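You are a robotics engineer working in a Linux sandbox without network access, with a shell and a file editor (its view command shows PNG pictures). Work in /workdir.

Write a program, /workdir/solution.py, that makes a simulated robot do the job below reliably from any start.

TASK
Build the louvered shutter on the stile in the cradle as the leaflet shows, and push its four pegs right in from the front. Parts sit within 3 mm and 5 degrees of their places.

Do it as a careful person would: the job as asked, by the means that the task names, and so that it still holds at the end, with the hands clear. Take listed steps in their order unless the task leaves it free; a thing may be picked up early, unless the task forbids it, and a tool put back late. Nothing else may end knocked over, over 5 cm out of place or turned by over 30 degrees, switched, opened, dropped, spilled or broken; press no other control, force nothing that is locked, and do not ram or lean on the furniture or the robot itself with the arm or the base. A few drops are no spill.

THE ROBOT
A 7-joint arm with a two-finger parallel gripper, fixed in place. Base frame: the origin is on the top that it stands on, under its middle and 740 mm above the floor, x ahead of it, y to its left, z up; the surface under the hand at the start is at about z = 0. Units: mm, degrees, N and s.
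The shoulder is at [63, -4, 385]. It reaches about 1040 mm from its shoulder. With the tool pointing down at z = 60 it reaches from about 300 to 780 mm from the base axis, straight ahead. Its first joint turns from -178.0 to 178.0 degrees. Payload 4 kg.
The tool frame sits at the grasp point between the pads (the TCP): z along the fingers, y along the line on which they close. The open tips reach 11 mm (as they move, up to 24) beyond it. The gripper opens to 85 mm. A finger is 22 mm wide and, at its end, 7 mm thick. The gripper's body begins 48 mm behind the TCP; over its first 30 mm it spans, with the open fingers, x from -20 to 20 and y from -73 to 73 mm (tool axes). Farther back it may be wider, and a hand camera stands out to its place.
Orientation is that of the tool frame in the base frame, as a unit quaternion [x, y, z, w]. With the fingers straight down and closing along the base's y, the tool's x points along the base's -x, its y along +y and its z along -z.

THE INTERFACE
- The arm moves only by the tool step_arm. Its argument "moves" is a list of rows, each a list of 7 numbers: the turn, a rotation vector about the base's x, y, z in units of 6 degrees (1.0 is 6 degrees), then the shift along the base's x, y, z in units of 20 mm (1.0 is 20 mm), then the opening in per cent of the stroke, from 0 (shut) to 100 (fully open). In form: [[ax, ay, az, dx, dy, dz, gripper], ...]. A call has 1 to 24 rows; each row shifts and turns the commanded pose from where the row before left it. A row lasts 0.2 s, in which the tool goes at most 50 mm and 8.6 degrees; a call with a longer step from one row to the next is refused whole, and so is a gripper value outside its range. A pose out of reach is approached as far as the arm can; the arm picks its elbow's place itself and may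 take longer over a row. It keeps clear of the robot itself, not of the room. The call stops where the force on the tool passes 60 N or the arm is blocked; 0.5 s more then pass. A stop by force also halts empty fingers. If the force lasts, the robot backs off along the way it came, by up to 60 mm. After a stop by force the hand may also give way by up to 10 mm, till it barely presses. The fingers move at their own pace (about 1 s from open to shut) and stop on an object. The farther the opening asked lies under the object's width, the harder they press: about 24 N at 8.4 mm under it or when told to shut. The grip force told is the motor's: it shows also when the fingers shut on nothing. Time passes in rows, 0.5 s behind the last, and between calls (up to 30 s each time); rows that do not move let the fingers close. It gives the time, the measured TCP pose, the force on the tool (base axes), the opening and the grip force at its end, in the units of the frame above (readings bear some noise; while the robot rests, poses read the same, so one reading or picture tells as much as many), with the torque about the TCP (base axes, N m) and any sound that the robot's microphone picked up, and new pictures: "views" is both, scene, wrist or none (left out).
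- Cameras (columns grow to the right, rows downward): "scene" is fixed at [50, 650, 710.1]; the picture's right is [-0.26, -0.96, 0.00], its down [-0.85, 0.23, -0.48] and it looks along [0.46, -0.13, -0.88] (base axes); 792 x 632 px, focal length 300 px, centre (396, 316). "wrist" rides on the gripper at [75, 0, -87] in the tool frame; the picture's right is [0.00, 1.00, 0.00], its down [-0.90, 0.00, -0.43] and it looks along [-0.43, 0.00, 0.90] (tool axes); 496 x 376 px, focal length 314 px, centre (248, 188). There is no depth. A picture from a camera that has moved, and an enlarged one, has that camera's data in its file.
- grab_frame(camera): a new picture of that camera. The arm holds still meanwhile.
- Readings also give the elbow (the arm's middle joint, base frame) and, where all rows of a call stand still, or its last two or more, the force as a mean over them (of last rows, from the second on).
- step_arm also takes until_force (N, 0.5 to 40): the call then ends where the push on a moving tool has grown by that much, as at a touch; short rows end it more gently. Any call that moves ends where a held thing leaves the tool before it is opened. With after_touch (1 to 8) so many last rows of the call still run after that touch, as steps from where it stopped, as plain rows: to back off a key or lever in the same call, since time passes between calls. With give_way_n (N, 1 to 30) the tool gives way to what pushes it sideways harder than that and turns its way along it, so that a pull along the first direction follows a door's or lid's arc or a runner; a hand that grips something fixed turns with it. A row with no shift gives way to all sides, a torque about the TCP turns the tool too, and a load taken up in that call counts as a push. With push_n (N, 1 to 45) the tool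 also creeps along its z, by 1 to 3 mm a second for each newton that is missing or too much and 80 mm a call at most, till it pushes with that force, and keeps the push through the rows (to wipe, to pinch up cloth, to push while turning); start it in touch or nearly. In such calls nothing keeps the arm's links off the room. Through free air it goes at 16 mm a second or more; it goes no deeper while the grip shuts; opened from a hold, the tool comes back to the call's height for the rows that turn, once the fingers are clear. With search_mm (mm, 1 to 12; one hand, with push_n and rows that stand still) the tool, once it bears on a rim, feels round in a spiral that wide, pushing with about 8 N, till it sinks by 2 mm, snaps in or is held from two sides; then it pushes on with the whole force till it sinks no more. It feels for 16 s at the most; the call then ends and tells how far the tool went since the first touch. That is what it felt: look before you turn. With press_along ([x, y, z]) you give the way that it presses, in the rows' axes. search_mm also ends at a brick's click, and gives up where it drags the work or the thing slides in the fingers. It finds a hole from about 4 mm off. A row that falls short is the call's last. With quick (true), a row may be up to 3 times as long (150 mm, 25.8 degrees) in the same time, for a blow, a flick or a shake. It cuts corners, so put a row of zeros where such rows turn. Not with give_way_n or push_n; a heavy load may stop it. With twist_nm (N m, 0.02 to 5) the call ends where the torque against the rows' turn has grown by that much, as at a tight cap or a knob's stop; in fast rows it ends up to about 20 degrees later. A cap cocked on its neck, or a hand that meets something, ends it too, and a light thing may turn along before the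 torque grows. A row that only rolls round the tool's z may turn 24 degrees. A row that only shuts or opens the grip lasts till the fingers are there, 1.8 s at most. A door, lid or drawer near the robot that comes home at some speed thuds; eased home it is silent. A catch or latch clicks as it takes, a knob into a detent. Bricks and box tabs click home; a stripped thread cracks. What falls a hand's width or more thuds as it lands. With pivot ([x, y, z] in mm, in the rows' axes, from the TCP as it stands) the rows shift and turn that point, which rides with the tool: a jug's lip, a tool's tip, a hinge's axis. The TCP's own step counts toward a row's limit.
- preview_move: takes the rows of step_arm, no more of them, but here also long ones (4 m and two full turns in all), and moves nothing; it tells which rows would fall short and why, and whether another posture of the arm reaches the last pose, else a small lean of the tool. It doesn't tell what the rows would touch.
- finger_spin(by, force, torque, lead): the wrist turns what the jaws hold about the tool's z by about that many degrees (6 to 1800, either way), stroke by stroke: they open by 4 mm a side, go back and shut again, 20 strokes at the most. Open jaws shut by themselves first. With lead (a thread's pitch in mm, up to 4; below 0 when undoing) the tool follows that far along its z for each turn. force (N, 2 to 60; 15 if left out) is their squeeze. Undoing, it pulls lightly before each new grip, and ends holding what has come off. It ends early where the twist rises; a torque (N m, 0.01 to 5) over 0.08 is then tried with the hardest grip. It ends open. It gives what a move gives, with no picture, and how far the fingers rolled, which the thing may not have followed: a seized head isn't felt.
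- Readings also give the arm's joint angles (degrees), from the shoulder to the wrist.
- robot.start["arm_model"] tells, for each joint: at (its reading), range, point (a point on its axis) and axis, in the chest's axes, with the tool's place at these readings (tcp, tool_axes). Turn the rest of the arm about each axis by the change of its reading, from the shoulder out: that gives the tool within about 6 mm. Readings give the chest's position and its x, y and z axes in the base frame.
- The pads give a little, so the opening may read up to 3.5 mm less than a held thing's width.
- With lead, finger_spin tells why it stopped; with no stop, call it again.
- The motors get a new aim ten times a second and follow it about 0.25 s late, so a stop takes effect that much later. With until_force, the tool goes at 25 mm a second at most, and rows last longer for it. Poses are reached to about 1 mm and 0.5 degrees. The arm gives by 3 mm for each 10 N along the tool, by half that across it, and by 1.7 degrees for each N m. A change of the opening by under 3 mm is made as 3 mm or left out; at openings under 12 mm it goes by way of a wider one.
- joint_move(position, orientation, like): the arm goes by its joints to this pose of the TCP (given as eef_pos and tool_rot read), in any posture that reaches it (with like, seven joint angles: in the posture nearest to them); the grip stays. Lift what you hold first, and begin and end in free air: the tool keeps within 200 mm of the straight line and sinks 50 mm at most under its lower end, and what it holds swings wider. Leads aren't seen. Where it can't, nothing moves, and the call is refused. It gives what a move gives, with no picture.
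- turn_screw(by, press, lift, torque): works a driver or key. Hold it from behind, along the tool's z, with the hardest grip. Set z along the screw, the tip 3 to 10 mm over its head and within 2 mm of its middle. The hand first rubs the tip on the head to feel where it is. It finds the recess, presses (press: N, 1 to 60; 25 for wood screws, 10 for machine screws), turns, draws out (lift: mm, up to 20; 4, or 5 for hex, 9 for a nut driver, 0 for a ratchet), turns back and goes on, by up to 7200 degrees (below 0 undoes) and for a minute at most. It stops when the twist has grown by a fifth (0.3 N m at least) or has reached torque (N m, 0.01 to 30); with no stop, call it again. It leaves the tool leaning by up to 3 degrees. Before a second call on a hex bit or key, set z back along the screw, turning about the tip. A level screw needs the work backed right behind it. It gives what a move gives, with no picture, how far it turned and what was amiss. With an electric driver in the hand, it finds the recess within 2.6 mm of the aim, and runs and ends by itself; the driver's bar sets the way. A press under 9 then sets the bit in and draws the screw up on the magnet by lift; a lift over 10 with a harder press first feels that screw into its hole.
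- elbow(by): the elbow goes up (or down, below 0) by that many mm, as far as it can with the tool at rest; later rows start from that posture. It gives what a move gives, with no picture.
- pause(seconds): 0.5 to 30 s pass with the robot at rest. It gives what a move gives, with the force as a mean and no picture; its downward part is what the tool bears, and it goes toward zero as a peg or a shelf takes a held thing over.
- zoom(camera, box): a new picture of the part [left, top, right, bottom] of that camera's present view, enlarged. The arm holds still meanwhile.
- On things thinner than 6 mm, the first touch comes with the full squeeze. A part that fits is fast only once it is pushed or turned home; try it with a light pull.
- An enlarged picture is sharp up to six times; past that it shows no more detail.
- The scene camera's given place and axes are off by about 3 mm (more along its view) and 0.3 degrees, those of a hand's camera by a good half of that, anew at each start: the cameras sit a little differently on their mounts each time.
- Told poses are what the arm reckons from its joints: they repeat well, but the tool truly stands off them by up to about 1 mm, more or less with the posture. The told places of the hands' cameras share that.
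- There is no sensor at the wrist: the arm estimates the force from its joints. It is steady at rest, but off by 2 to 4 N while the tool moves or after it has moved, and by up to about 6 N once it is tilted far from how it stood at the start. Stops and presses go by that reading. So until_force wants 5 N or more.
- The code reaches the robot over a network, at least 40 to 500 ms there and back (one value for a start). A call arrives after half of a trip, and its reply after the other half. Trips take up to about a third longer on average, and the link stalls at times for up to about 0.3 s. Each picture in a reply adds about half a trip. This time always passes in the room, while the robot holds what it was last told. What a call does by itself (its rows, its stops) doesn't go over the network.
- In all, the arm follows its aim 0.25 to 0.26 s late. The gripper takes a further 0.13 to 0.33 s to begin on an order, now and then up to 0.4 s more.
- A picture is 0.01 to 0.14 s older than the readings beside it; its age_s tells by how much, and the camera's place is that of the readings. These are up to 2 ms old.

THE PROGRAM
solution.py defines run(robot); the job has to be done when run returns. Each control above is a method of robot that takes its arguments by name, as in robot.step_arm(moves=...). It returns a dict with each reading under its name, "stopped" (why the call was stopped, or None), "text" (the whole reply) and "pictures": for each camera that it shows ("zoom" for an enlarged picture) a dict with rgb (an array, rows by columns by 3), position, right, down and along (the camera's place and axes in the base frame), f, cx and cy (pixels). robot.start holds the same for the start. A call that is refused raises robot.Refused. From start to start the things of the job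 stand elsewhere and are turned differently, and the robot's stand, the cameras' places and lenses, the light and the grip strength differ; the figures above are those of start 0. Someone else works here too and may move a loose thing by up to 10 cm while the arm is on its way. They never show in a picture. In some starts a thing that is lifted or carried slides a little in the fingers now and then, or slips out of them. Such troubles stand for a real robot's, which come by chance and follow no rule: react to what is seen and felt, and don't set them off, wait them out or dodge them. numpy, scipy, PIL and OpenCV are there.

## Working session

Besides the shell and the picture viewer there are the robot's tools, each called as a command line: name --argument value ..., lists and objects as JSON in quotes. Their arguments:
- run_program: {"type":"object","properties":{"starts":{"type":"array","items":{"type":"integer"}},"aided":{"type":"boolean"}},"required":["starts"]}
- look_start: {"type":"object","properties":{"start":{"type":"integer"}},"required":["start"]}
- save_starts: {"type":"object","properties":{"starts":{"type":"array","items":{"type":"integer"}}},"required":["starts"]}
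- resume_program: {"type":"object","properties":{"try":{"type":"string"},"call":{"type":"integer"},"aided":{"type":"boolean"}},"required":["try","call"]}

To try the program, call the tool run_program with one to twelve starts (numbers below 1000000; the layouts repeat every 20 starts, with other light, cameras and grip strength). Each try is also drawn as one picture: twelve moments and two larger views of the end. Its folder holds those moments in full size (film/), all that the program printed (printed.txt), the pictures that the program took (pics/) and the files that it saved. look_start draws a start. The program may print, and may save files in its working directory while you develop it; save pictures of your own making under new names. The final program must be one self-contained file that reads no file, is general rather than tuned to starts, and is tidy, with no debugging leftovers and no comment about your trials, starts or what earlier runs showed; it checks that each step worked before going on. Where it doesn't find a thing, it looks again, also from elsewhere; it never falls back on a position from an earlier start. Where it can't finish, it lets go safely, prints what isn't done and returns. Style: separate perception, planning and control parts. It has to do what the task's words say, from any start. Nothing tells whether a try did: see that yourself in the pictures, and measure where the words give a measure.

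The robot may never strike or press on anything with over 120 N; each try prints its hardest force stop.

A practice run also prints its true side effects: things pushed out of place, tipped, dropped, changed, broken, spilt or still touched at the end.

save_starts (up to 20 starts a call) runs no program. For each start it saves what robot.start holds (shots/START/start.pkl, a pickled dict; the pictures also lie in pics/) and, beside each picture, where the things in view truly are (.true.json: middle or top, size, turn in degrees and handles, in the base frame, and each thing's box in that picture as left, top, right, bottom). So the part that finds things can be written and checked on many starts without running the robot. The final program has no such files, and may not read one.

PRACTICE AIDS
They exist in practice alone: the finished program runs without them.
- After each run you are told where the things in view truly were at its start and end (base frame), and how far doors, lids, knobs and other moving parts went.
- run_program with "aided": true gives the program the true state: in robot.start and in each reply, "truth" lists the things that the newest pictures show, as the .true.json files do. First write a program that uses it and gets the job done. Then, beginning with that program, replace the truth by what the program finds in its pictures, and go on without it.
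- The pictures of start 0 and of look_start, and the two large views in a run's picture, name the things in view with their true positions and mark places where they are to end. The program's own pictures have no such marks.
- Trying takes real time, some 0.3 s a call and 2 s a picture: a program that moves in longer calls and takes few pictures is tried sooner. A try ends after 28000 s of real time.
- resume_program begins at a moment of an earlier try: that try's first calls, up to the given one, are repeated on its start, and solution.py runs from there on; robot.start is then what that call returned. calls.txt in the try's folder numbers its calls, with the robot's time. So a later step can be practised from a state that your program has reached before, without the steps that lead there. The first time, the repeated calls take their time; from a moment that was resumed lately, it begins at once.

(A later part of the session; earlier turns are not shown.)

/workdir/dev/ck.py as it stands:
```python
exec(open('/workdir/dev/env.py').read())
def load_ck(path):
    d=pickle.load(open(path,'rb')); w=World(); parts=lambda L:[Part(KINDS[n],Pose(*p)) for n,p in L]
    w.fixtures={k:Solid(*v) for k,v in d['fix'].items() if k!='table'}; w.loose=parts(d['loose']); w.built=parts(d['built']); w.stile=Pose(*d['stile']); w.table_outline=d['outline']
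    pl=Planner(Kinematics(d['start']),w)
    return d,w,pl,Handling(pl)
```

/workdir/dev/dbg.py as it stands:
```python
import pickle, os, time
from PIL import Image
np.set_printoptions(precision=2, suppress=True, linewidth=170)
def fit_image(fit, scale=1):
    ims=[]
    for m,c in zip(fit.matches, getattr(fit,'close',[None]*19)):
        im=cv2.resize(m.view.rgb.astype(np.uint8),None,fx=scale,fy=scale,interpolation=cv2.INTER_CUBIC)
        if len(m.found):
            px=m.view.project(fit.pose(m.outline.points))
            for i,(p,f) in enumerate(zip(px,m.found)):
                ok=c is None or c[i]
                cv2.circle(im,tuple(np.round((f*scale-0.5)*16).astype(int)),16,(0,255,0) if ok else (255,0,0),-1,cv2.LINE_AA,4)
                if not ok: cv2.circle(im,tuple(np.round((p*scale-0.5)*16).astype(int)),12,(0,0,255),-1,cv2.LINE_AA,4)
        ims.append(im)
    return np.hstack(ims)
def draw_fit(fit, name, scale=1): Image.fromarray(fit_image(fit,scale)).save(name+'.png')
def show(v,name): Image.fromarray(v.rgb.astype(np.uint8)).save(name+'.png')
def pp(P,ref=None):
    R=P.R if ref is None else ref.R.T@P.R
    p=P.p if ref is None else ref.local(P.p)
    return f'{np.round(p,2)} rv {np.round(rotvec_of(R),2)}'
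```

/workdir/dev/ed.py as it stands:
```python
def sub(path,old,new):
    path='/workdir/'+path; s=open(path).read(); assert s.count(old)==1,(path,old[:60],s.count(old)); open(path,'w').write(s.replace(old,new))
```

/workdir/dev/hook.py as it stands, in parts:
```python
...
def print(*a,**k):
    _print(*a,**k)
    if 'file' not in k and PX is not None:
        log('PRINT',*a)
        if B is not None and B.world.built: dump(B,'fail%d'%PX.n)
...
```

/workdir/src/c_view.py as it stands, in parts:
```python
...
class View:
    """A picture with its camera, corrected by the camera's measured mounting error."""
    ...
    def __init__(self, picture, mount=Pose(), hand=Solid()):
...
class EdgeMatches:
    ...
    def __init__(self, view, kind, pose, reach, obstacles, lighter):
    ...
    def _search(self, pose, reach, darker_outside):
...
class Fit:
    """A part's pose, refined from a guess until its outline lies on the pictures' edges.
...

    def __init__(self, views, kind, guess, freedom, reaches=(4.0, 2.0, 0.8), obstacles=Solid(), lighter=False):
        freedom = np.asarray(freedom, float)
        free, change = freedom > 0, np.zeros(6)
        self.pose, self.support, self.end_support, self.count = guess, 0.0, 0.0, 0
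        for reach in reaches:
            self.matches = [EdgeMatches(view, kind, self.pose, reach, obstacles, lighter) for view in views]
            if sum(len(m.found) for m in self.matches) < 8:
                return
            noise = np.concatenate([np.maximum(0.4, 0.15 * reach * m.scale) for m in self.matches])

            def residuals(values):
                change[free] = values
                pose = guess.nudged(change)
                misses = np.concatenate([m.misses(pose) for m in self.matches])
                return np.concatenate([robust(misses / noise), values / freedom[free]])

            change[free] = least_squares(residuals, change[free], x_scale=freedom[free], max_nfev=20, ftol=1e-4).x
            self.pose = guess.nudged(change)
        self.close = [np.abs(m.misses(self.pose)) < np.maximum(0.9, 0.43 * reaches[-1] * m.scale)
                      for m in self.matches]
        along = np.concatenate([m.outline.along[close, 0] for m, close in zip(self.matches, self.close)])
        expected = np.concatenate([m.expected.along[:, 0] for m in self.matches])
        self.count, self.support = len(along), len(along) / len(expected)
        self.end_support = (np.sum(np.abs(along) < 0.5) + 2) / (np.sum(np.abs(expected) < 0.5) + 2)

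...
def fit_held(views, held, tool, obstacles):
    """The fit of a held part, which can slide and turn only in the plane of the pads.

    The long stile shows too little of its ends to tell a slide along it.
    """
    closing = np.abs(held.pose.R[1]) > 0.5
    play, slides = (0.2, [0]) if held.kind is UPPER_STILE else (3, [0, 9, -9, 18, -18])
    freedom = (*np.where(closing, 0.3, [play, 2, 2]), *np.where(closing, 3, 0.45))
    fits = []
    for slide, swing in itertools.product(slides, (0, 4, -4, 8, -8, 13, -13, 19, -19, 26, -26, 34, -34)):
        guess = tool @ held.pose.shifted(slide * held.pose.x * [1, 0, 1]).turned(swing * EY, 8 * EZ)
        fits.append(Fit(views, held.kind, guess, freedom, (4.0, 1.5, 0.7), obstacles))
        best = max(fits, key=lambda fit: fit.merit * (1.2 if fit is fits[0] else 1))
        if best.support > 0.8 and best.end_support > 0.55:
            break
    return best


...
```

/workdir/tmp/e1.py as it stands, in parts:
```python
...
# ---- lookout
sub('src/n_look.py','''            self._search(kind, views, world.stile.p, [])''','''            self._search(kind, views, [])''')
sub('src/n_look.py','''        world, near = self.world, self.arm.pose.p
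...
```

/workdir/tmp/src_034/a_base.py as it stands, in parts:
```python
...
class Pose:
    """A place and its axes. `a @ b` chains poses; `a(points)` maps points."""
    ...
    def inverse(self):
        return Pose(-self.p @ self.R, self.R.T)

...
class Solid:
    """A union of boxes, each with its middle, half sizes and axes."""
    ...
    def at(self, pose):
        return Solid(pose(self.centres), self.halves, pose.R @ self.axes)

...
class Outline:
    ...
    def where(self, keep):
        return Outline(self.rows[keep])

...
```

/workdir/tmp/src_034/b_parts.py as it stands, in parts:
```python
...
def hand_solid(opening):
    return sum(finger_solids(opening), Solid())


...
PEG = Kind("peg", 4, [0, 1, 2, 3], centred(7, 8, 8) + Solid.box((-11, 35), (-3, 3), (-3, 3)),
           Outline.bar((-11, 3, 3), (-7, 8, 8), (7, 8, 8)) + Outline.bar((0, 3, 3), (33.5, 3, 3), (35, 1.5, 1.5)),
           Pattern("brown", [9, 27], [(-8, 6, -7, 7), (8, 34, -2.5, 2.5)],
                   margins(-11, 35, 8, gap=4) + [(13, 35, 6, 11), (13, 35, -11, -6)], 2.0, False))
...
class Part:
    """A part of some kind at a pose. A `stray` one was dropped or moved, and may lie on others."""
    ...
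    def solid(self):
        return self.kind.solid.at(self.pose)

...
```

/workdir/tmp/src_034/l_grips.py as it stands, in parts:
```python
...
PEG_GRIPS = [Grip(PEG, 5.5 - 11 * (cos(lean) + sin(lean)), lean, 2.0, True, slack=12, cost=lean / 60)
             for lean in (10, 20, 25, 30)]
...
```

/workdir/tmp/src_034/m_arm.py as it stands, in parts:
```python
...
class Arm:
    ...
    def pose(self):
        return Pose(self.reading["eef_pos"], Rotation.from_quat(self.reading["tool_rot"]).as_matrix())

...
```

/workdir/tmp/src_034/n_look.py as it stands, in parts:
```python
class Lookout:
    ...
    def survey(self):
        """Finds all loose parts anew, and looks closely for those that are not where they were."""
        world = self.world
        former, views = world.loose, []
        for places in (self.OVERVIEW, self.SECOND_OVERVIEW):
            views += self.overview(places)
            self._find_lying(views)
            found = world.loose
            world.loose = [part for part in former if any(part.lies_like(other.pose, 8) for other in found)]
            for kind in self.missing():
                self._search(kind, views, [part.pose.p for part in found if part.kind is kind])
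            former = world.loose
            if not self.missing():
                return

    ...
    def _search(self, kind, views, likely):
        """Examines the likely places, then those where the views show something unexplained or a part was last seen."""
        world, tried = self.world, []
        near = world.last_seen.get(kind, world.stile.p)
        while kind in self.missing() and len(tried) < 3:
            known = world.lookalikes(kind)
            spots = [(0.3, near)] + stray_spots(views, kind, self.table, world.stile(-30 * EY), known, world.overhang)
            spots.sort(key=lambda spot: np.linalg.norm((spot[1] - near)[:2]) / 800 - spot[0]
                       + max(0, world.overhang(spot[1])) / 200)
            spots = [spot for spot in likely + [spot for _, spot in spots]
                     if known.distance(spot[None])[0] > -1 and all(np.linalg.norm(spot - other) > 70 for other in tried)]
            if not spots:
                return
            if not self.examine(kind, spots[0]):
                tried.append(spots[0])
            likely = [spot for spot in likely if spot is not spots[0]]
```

```bash
cd /workdir; export OMP_NUM_THREADS=1; cat > dev/t40.py <<'E'
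exec(open('/workdir/dev/ck.py').read())
import json
for run,n,ck in (('035_start41',798,'peg4'),('035_start48',999,'peg4'),('035_start50',1033,'peg3'),('035_start44',631,'peg2')):
    R='/workdir/runs/'+run; d,w,pl,h=load_ck(f'{R}/ck_{ck}.pkl'); w.loose=[]
    ref=np.asarray(Image.open(glob.glob(f'{R}/f{n}_held*')[0]).resize((40,30)),float)
    f=min(glob.glob(R+'/pics/*zoom.png'),key=lambda f:np.abs(np.asarray(Image.open(f).convert('RGB').resize((40,30)),float)-ref).mean())
    pic=json.load(open(f[:-3]+'json')); pic['rgb']=np.asarray(Image.open(f).convert('RGB'))
    st=d['start']; t0=Pose(st['eef_pos'],Rotation.from_quat(st['tool_rot']).as_matrix()); cam=t0.inverse()@View(st['pictures']['wrist']).told
    tool=View(pic).told@cam.inverse(); v=View(pic,Pose(*d['mount']),hand_solid(16).at(tool))
    g=min(PEG_GRIPS,key=lambda g:abs((tool@g.closed.inverse()).x[2])); held=Part(PEG,g.closed.inverse())
    t=time.time(); r=fit_held([v],held,tool,w.solid()); t=time.time()-t
    closing=np.abs(held.pose.R[1])>0.5; fr=(*np.where(closing,0.3,[3,2,2]),*np.where(closing,3,0.45))
    f0=Fit([v],PEG,tool@held.pose,fr,(4.0,1.5,0.7),w.solid())
    for x in (f0,r): print(run,pp(x.pose,tool@held.pose),'%.2f %.2f %d'%(x.support,x.end_support,x.count),'%.1fs'%t)
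E
python3 dev/t40.py
```

```text
035_start41 [ 0.71 -0.84  0.32] rv [-0.13 -5.95 -0.35] 0.65 0.71 30 0.6s
035_start41 [ 1.69 -0.72 -0.44] rv [-0.13  1.05 -0.3 ] 0.76 0.71 35 0.6s
035_start48 [ 2.4   0.96 -0.38] rv [ 0.17 -0.44  0.25] 0.58 0.70 26 0.6s
035_start48 [ 1.93  1.03 -0.  ] rv [ 0.21 -3.76  0.37] 0.70 0.67 32 0.6s
035_start50 [-0.51  0.31  0.99] rv [-0.16 -0.15  0.48] 0.45 0.68 20 0.5s
035_start50 [-0.48  0.38  0.97] rv [-0.16 -6.29  0.62] 0.49 0.72 24 0.5s
035_start44 [ 4.42 -0.31  0.53] rv [ 0.05 -2.44  0.21] 0.52 0.58 22 0.3s
035_start44 [-0.68 -0.48  2.68] rv [ 0.09 -7.13 -0.01] 0.93 0.86 39 0.3s
```

```bash
cd /workdir; export OMP_NUM_THREADS=1; grep -n "def fit_image" -A14 dev/dbg.py | cut -c1-200; cat >> dev/t40.py <<'E'
    im=fit_image(r); IM=globals().setdefault('IM',[]); hh,ww=im.shape[:2]; IM.append(cv2.resize(im[:int(hh*.7),int(ww*.33):int(ww*.67)],(340,520),interpolation=cv2.INTER_CUBIC))
Image.fromarray(np.hstack(IM)).save('/workdir/tmp/m.png')
E
python3 dev/t40.py >/dev/null; sed -n '/^class EdgeMatches/,/^def robust/p' src/c_view.py; sed -n 3,6p src/c_view.py
```

```text
4:def fit_image(fit, scale=1):
5-    ims=[]
6-    for m,c in zip(fit.matches, getattr(fit,'close',[None]*19)):
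7-        im=cv2.resize(m.view.rgb.astype(np.uint8),None,fx=scale,fy=scale,interpolation=cv2.INTER_CUBIC)
8-        if len(m.found):
9-            px=m.view.project(fit.pose(m.outline.points))
10-            for i,(p,f) in enumerate(zip(px,m.found)):
11-                ok=c is None or c[i]
12-                cv2.circle(im,tuple(np.round((f*scale-0.5)*16).astype(int)),16,(0,255,0) if ok else (255,0,0),-1,cv2.LINE_AA,4)
13-                if not ok: cv2.circle(im,tuple(np.round((p*scale-0.5)*16).astype(int)),12,(0,0,255),-1,cv2.LINE_AA,4)
14-        ims.append(im)
15-    return np.hstack(ims)
16-def draw_fit(fit, name, scale=1): Image.fromarray(fit_image(fit,scale)).save(name+'.png')
17-def show(v,name): Image.fromarray(v.rgb.astype(np.uint8)).save(name+'.png')
18-def pp(P,ref=None):
class EdgeMatches:
    """Where the edges of a part, expected at a pose, really lie in a view.

    `lighter` says that the part is lighter than what lies behind it; holes are always darker.
    """

    MIN_CONTRAST = 4.0
    BLEED = 0.36  # Pixels by which the lighter side of a strong edge spreads into the darker.

    def __init__(self, view, kind, pose, reach, obstacles, lighter):
        outline = kind.outline
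        sight = unit(pose.local(view.camera.p) - outline.points)
        outline = outline.where((np.sum(sight * outline.seen, axis=1) > 0.25 * outline.rim)
                                & (np.sum(sight * outline.unseen, axis=1) <= 0))
        outline = outline.where(view.shows(pose(outline.points), obstacles + kind.solid.at(pose)))
        self.view, self.outline, self.expected = view, outline, outline
        self.found, self.across, self.scale = np.empty((0, 2)), np.empty((0, 2)), np.empty(0)
        if len(outline.points):
            self._search(pose, reach, outline.rim | lighter)

    def _search(self, pose, reach, darker_outside):
        view, outline = self.view, self.outline
        points = pose(outline.points)
        pixels = view.project(points)
        along = unit(view.project(points + outline.along @ pose.R.T) - pixels)
        across = along[:, ::-1] * [1, -1]
        outward = view.project(points + outline.outward @ pose.R.T) - pixels
        across *= np.where(np.sum(across * outward, axis=1) < 0, -1, 1)[:, None]
        scale = view.f / view.camera.local(points)[:, 2]
        span = max(1.5, reach * np.median(scale))
        offsets = np.arange(-np.ceil(span) - 2, np.ceil(span) + 2.1, 0.5)
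        line = pixels[:, None] + offsets[None, :, None] * across[:, None]
        width = np.clip(0.6 * np.median(scale), 0.7, 4.0)
        profile = np.mean([view.sample(view.channels, line + k * width * along[:, None])
                           for k in (-1, -0.5, 0, 0.5, 1)], axis=0)
        slope = cv2.GaussianBlur(np.gradient(profile, 0.5, axis=1), (7, 1), 1.2)
        strength = np.linalg.norm(slope, axis=2)
        usable = (slope[..., 0] * darker_outside[:, None] <= 0) & view.inside(line, 1)
        score = np.where(usable & (view.sample(view.clear, line) > 0.5), strength, 0.0)
        peaks = np.zeros_like(score, bool)
        peaks[:, 2:-2] = (strength[:, 2:-2] >= strength[:, 1:-3]) & (strength[:, 2:-2] > strength[:, 3:-1])
        merit = np.where(peaks, np.sqrt(score) * np.exp(-0.5 * (offsets / span) ** 2), 0.0)
        best = np.clip(merit.argmax(axis=1), 1, len(offsets) - 2)
        rows = np.arange(len(best))
        before, top, after = (strength[rows, best + k] for k in (-1, 0, 1))
        shift = np.clip(0.5 * (before - after) / np.minimum(before - 2 * top + after, -1e-6), -1, 1)
        good = (merit[rows, best] > 0) & (top > self.MIN_CONTRAST)
        inner, outer = (profile[rows, np.clip(best + k, 0, len(offsets) - 1), 0] + 1 for k in (-4, 4))
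        bleed = self.BLEED * np.tanh(np.log(inner / outer))
        self.found = (pixels + (offsets[best] + 0.5 * shift - bleed)[:, None] * across)[good]
        self.outline, self.across, self.scale = outline.where(good), across[good], scale[good]

    def misses(self, pose, camera=None):
        """How far, in pixels, each edge point at this pose lies from its match."""
        pixels = self.view.project(pose(self.outline.points), camera)
        return np.sum((pixels - self.found) * self.across, axis=1)


def robust(misses, worth=60):
# =============================================================================

CHANNELS = np.array([[1 / 3, 1 / 3, 1 / 3], [0.8, 0.0, -0.8], [1.0, -1.0, 0.0]], np.float32)
```

View /workdir/tmp/m.png

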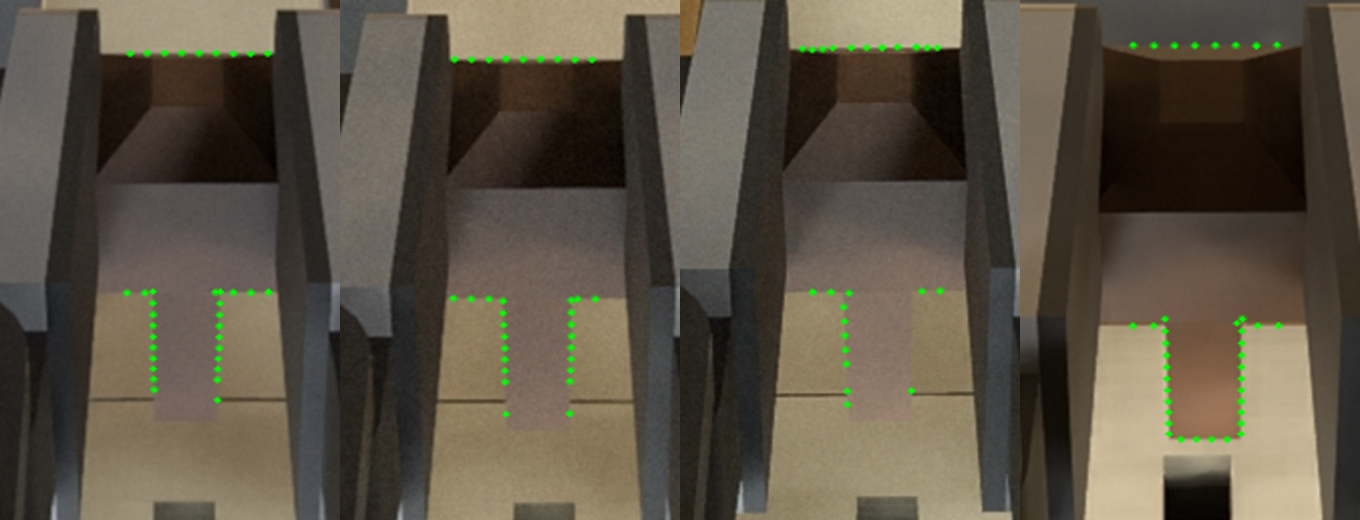

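```bash
cd /workdir; export OMP_NUM_THREADS=1; sed -i 's/^import json$/import json; EdgeMatches.MIN_CONTRAST=float(sys.argv[1])/' dev/t40.py; for c in 3 2.2 1.5; do echo $c; python3 dev/t40.py $c; done; python3 dev/t40.py 2.2 > /dev/null
```

```text
3
035_start41 [ 1.55 -0.74 -0.33] rv [-0.15 -0.03 -0.35] 0.89 0.88 41 0.0s
035_start41 [ 1.55 -0.74 -0.33] rv [-0.15 -0.03 -0.35] 0.89 0.88 41 0.0s
035_start48 [ 2.32  0.93 -0.3 ] rv [ 0.23 -0.52  0.4 ] 0.71 0.78 32 0.1s
035_start48 [1.74 1.08 0.18] rv [ 0.18 -4.01  0.37] 0.82 0.67 36 0.1s
035_start50 [-0.74  0.41  1.22] rv [-0.16 -0.1   0.47] 0.84 0.86 37 0.0s
035_start50 [-0.74  0.41  1.22] rv [-0.16 -0.1   0.47] 0.84 0.86 37 0.0s
035_start44 [ 4.46 -0.31  0.5 ] rv [ 0.07 -2.4   0.21] 0.55 0.62 23 0.3s
035_start44 [-0.69 -0.48  2.68] rv [ 0.09 -7.13 -0.01] 0.93 0.86 39 0.3s
2.2
035_start41 [ 1.55 -0.74 -0.33] rv [-0.15 -0.02 -0.35] 0.89 0.88 41 0.0s
035_start41 [ 1.55 -0.74 -0.33] rv [-0.15 -0.02 -0.35] 0.89 0.88 41 0.0s
035_start48 [ 2.25  0.96 -0.22] rv [ 0.22 -0.5   0.29] 0.76 0.88 35 0.7s
035_start48 [ 2.25  0.96 -0.22] rv [ 0.22 -0.5   0.29] 0.76 0.88 35 0.7s
035_start50 [-0.79  0.39  1.27] rv [-0.14 -0.08  0.51] 0.93 0.95 41 0.0s
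035_start50 [-0.79  0.39  1.27] rv [-0.14 -0.08  0.51] 0.93 0.95 41 0.0s
035_start44 [ 2.64 -0.26  1.57] rv [0.11 2.28 0.14] 0.61 0.78 25 0.3s
035_start44 [-0.53 -0.47  2.58] rv [ 0.09 -7.21 -0.03] 1.00 1.00 42 0.3s
1.5
035_start41 [ 1.55 -0.74 -0.33] rv [-0.15 -0.03 -0.35] 0.91 0.92 42 0.0s
035_start41 [ 1.55 -0.74 -0.33] rv [-0.15 -0.03 -0.35] 0.91 0.92 42 0.0s
035_start48 [ 2.31  0.93 -0.29] rv [ 0.22 -0.55  0.34] 0.80 0.92 37 0.0s
035_start48 [ 2.31  0.93 -0.29] rv [ 0.22 -0.55  0.34] 0.80 0.92 37 0.0s
035_start50 [-0.82  0.4   1.3 ] rv [-0.12 -0.05  0.5 ] 0.95 1.00 42 0.0s
035_start50 [-0.82  0.4   1.3 ] rv [-0.12 -0.05  0.5 ] 0.95 1.00 42 0.0s
035_start44 [ 2.63 -0.26  1.58] rv [0.12 2.32 0.14] 0.69 0.87 27 0.3s
035_start44 [-0.53 -0.47  2.58] rv [ 0.09 -7.21 -0.03] 1.00 1.00 42 0.3s
```

```bash
cd /workdir; export OMP_NUM_THREADS=1; python3 - <<'E'
import sys; sys.path.insert(0,'dev')
from ed import sub
sub('src/c_view.py','''    `lighter` says that the part is lighter than what lies behind it; holes are always darker.
    """

    MIN_CONTRAST = 4.0
    BLEED''','''    `lighter` says that the part is lighter than what lies behind it; holes are always darker.
    An edge counts where the colour changes by at least the `contrast` per pixel.
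    """

    BLEED''')
sub('src/c_view.py','def __init__(self, view, kind, pose, reach, obstacles, lighter):','def __init__(self, view, kind, pose, reach, obstacles, lighter=False, contrast=4.0):')
sub('src/c_view.py','self._search(pose, reach, outline.rim | lighter)','self._search(pose, reach, outline.rim | lighter, contrast)')
sub('src/c_view.py','def _search(self, pose, reach, darker_outside):','def _search(self, pose, reach, darker_outside, contrast):')
sub('src/c_view.py','top > self.MIN_CONTRAST','top > contrast')
sub('src/c_view.py','obstacles=Solid(), lighter=False):','obstacles=Solid(), **look):')
sub('src/c_view.py','reach, obstacles, lighter) for view in views]','reach, obstacles, **look) for view in views]')
sub('src/c_view.py','''    The long stile shows too little of its ends to tell a slide along it.
''','''    The long stile shows too little of its ends to tell a slide along it, and glare can make a peg faint.
''')
sub('src/c_view.py','''    fits = []
    for slide, swing''','''    fits, contrast = [], 2.0 if held.kind is PEG else 4.0
    for slide, swing''')
sub('src/c_view.py','freedom, (4.0, 1.5, 0.7), obstacles))','freedom, (4.0, 1.5, 0.7), obstacles, contrast=contrast))')
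sub('src/n_look.py','[part.pose.p for part in found if part.kind is kind])','[part.pose.p for part in found + former if part.kind is kind])')
sub('src/n_look.py','len(tried) < 3','len(tried) < 4')
E
grep -n "lighter\|True)" src/c_view.py | head; grep -A3 -B3 "^\[31[1-4] " runs/035_start39/log.txt | grep SOUND; python3 dev/t40.py 4 | tail -4; python3 dev/sv.py runs/035_start39/stray285.pkl runs/035_start39/stray433.pkl  runs/035_start39/stray443.pkl
```

```text
69:    `lighter` says that the part is lighter than what lies behind it; holes are always darker.
73:    BLEED = 0.36  # Pixels by which the lighter side of a strong edge spreads into the darker.
75:    def __init__(self, view, kind, pose, reach, obstacles, lighter=False, contrast=4.0):
84:            self._search(pose, reach, outline.rim | lighter, contrast)
171:    fits = [Fit([view], LOWER_STILE, stile, (5, 5, 5, 0.5, 0.5, 1), lighter=True) for view in views]
264:    fits = [Fit([view], LOWER_STILE, pose.shifted(-18 * EZ), (5, 5, 0, 0, 0, 1.5), lighter=True)
440:    return Part(kind, fit_lying(views, kind, pose, ground, (2.5, 1.5, 0.8)).pose, stray=True)
[312 718] SOUND heard: thud
[313 720] SOUND heard: thud
035_start50 [-0.51  0.31  0.99] rv [-0.16 -0.15  0.48] 0.45 0.68 20 0.0s
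035_start50 [-0.82  0.4   1.3 ] rv [-0.12 -0.05  0.5 ] 0.95 1.00 42 0.0s
035_start44 [ 4.42 -0.31  0.53] rv [ 0.05 -2.44  0.21] 0.52 0.58 22 0.3s
035_start44 [-0.53 -0.47  2.58] rv [ 0.09 -7.21 -0.03] 1.00 1.00 42 0.3s
runs/035_start39/stray285.pkl None 0s
runs/035_start39/stray433.pkl (array([253. , -73.3,  80.5]), array([ 0.25, -0.14,  0.96]), array([-0.59,  0.76,  0.26])) 2s
runs/035_start39/stray443.pkl (array([297.3, -92.6, 116.9]), array([ 0.28, -0.05, -0.96]), array([ 0.94, -0.19,  0.29])) 3s
```

View /workdir/tmp/m.png

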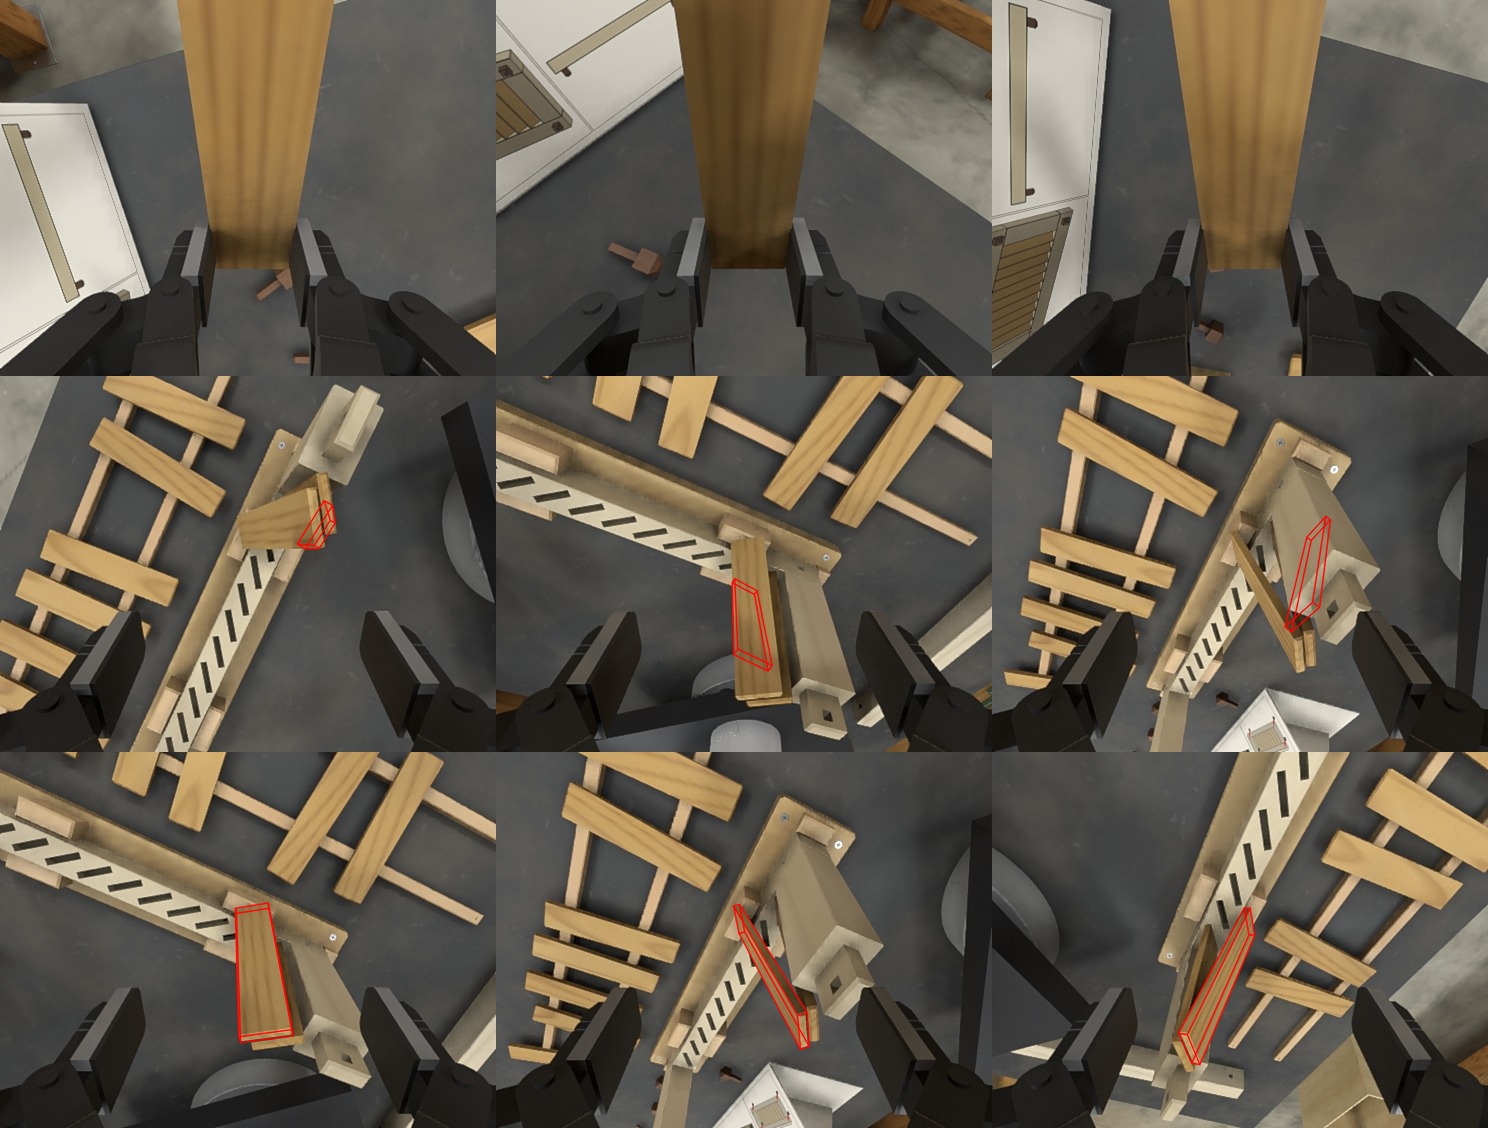

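```bash
cd /workdir; ls; ls runs | tail -20; wc -l src/*.py; cat dev/build.sh
```

```text
dev
pics
runs
shots
solution.py
src
start0
tmp
031_start42
031_start43
031_start46
031_start49
031_start52
032_start39
032_start42
032_start49
032_start52
033_start42
033_start52
034_start52
035_start38
035_start39
035_start40
035_start41
035_start44
035_start45
035_start48
035_start50
   229 src/a_base.py
   208 src/b_parts.py
   442 src/c_view.py
   346 src/k_kin.py
   397 src/l_grips.py
   142 src/m_arm.py
   145 src/n_look.py
   144 src/p_hand.py
   265 src/r_job.py
  2318 total
#!/bin/bash
# usage: build.sh final | build.sh 'python lines'
cd /workdir
if [ "$1" = final ]; then cat src/*.py > solution.py; else (cat src/*.py dev/dbg.py; echo "$PRE"; cat dev/hook.py; echo "$1"; shift; for f in "$@"; do cat $f; done) > solution.py; fi
python3 -c "exec(compile(open('/workdir/solution.py').read(),'solution.py','exec'))"
```

```bash
cd /workdir; cat src/n_look.py
```

```text
class Lookout:
    """Takes the hand camera about and keeps the world up to date."""

    OVERVIEW = ((-380, -90), (400, -30), (200, 150), (0, -100))
    SECOND_OVERVIEW = ((-200, 120), (-200, -170), (250, -150), (420, 120), (0, 150))
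    UNKNOWN = Solid.box((-2000, 2000), (-2000, 2000), (0, 300))

    def __init__(self, arm):
        self.arm, self.planner, self.world = arm, arm.planner, arm.planner.world
        self.table = None

    def look_at(self, points, distance, enlarged=False, **options):
        """A list with a view of the points, or an empty one if the arm can't get to see them."""
        arm, points = self.arm, np.atleast_2d(points)
        for pose in self.planner.viewpoints(points, distance, arm.joints, arm.STROKE, **options)[:3]:
            try:
                arm.travel(pose, arm.STROKE if arm.held is None else None)
            except Setback:
                continue
            view = arm.view(points if enlarged else None)
            if arm.held is not None:
                view.clear *= view.free_of(arm.carried.solid.grown(3))
            return [view]
        return []

    def overview(self, places):
        """Views from high up of places on the table, given in the lower stile's frame."""
        return [view for x, y in places for view in self.look_at(self.world.stile([x, y, -36]), 560)]

    def view_ends(self, part):
        """Close views of a long part's two ends."""
        return [view for end in (-1, 1) for view in self.look_at(part.pose(end * part.kind.half[0] * EX), 240)]

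    def view_flank(self, part):
        """A slanting view across a long part."""
        across = bearing(part.pose.x) + 90 - bearing(self.planner.kinematics.outward(part.pose.p))
        return self.look_at(part.pose.p, 260, yaws=across + np.array([0, 25, -25, 180, 155, 205]), leans=(58, -18))

    def find_cradle(self):
        """Looks round until the lower stile is seen, and returns that view."""
        foot = self.planner.kinematics.shoulder * [1, 1, 0]
        for angle in (30, -10, 70, -50, 110):
            centre = foot + 350 * heading(angle)
            for view in self.look_at(centre, 560):
                self.world.stile = find_lower_stile(view, centre, foot)
                if self.world.stile is not None:
                    return view
        raise Setback("the cradle is not to be seen")

    def first_survey(self):
        """Finds the cradle and the leaflet, calibrates the camera on the lower stile, and finds the parts."""
        arm, world = self.arm, self.world
        world.fixtures["leaflet"] = self.UNKNOWN
        views = [self.find_cradle(), *self.overview(self.OVERVIEW)]
        self.table = np.median([table_colour(view) for view in views], axis=0)
        leaflet = find_leaflet(views, self.table, world.stile)
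        if leaflet is None:
            views += self.overview(self.SECOND_OVERVIEW)
            leaflet = find_leaflet(views, self.table, world.stile)
        world.fixtures["leaflet"] = Solid() if leaflet is None else LEAFLET.at(leaflet)
        close = [view for yaw in (0, -80, 80)
                 for view in self.look_at(world.stile(18 * EZ), 300, yaws=(yaw, yaw - 15, yaw + 15))]
        arm.mount, world.stile = calibrate(views + close, world.stile)
        world.fixtures["cradle"] = CRADLE.at(world.stile)
        world.built = [Part(LOWER_STILE, world.stile)]
        for view in views:
            view.remount(arm.mount)
        self._find_lying(views)
        if self.missing():
            self._find_lying(views + self.overview(self.SECOND_OVERVIEW))
        world.mark_table()
        for kind in self.missing():
            self._search(kind, views, [])

    def survey(self):
        """Finds all loose parts anew, and looks closely for those that are not where they were."""
        world = self.world
        former, views = world.loose, []
        for places in (self.OVERVIEW, self.SECOND_OVERVIEW):
            views += self.overview(places)
            self._find_lying(views)
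            found = world.loose
            world.loose = [part for part in former if any(part.lies_like(other.pose, 8) for other in found)]
            for kind in self.missing():
                self._search(kind, views, [part.pose.p for part in found + former if part.kind is kind])
            former = world.loose
            if not self.missing():
                return

    def examine(self, kind, spot):
        """Looks at a spot from three sides for a part, however it lies. True if there is one."""
        world, views = self.world, []
        points = spot * [1, 1, 0] + [[x, y, 25] for x in (-30, 30) for y in (-30, 30)]
        for _ in range(3):
            views += self.look_at(points, 240 + 0.6 * kind.length, unlike=[view.camera.p for view in views])
        part = len(views) > 1 and find_stray(views, kind, self.table, spot, world.lookalikes(kind), world.solid())
        if not part:
            return False
        world.loose.append(part)
        if kind is UPPER_STILE and part.side % 2:
            part.pose = right_way_round(self.view_flank(part), part, world.solid(part))
        return True

    def confirms(self, part):
        """Whether a part that was just built in is seen in its place, from here or else from above."""
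        others = self.world.solid(part)
        return (is_in_place([self.arm.view()], part, others)
                or is_in_place(self.look_at(part.pose(part.kind.skin), 300), part, others))

    def measure_peg(self, stile, mortise):
        """How far the peg in a hole of this stile is seen to stand out."""
        seat, others = peg_seat(stile, mortise), self.world.solid(self.world.peg_in(stile, mortise), stile)
        points = seat([[x, y, 9] for x in (-25, -8, 6) for y in (-9, 9)] + [[40, y, 20] for y in (-30, 30)])
        return peg_gap(self.look_at(points, 240, enlarged=True), seat, stile, others)

    def missing(self):
        return [kind for kind in (UPPER_STILE, RAIL, SLAT, PEG) if self.world.missing(kind, self.arm.held) > 0]

    def _find_lying(self, views):
        """Finds anew the loose parts that lie in the usual ways."""
        world = self.world
        hidden = sum([part.solid for part in world.built[1:]], STAND + world.fixtures["leaflet"])
        world.loose = []
        for kind in self.missing():
            world.loose += find_parts(views, kind, world.missing(kind, self.arm.held), self.table,
                                      world.stile(-30 * EY), world.solid(), hidden)

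    def _search(self, kind, views, likely):
        """Examines the likely places, then those where the views show something unexplained or a part was last seen."""
        world, tried = self.world, []
        near = world.last_seen.get(kind, world.stile.p)
        while kind in self.missing() and len(tried) < 4:
            known = world.lookalikes(kind)
            spots = [(0.3, near)] + stray_spots(views, kind, self.table, world.stile(-30 * EY), known, world.overhang)
            spots.sort(key=lambda spot: np.linalg.norm((spot[1] - near)[:2]) / 800 - spot[0]
                       + max(0, world.overhang(spot[1])) / 200)
            spots = [spot for spot in likely + [spot for _, spot in spots]
                     if known.distance(spot[None])[0] > -1 and all(np.linalg.norm(spot - other) > 70 for other in tried)]
            if not spots:
                return
            if not self.examine(kind, spots[0]):
                tried.append(spots[0])
            likely = [spot for spot in likely if spot is not spots[0]]
```

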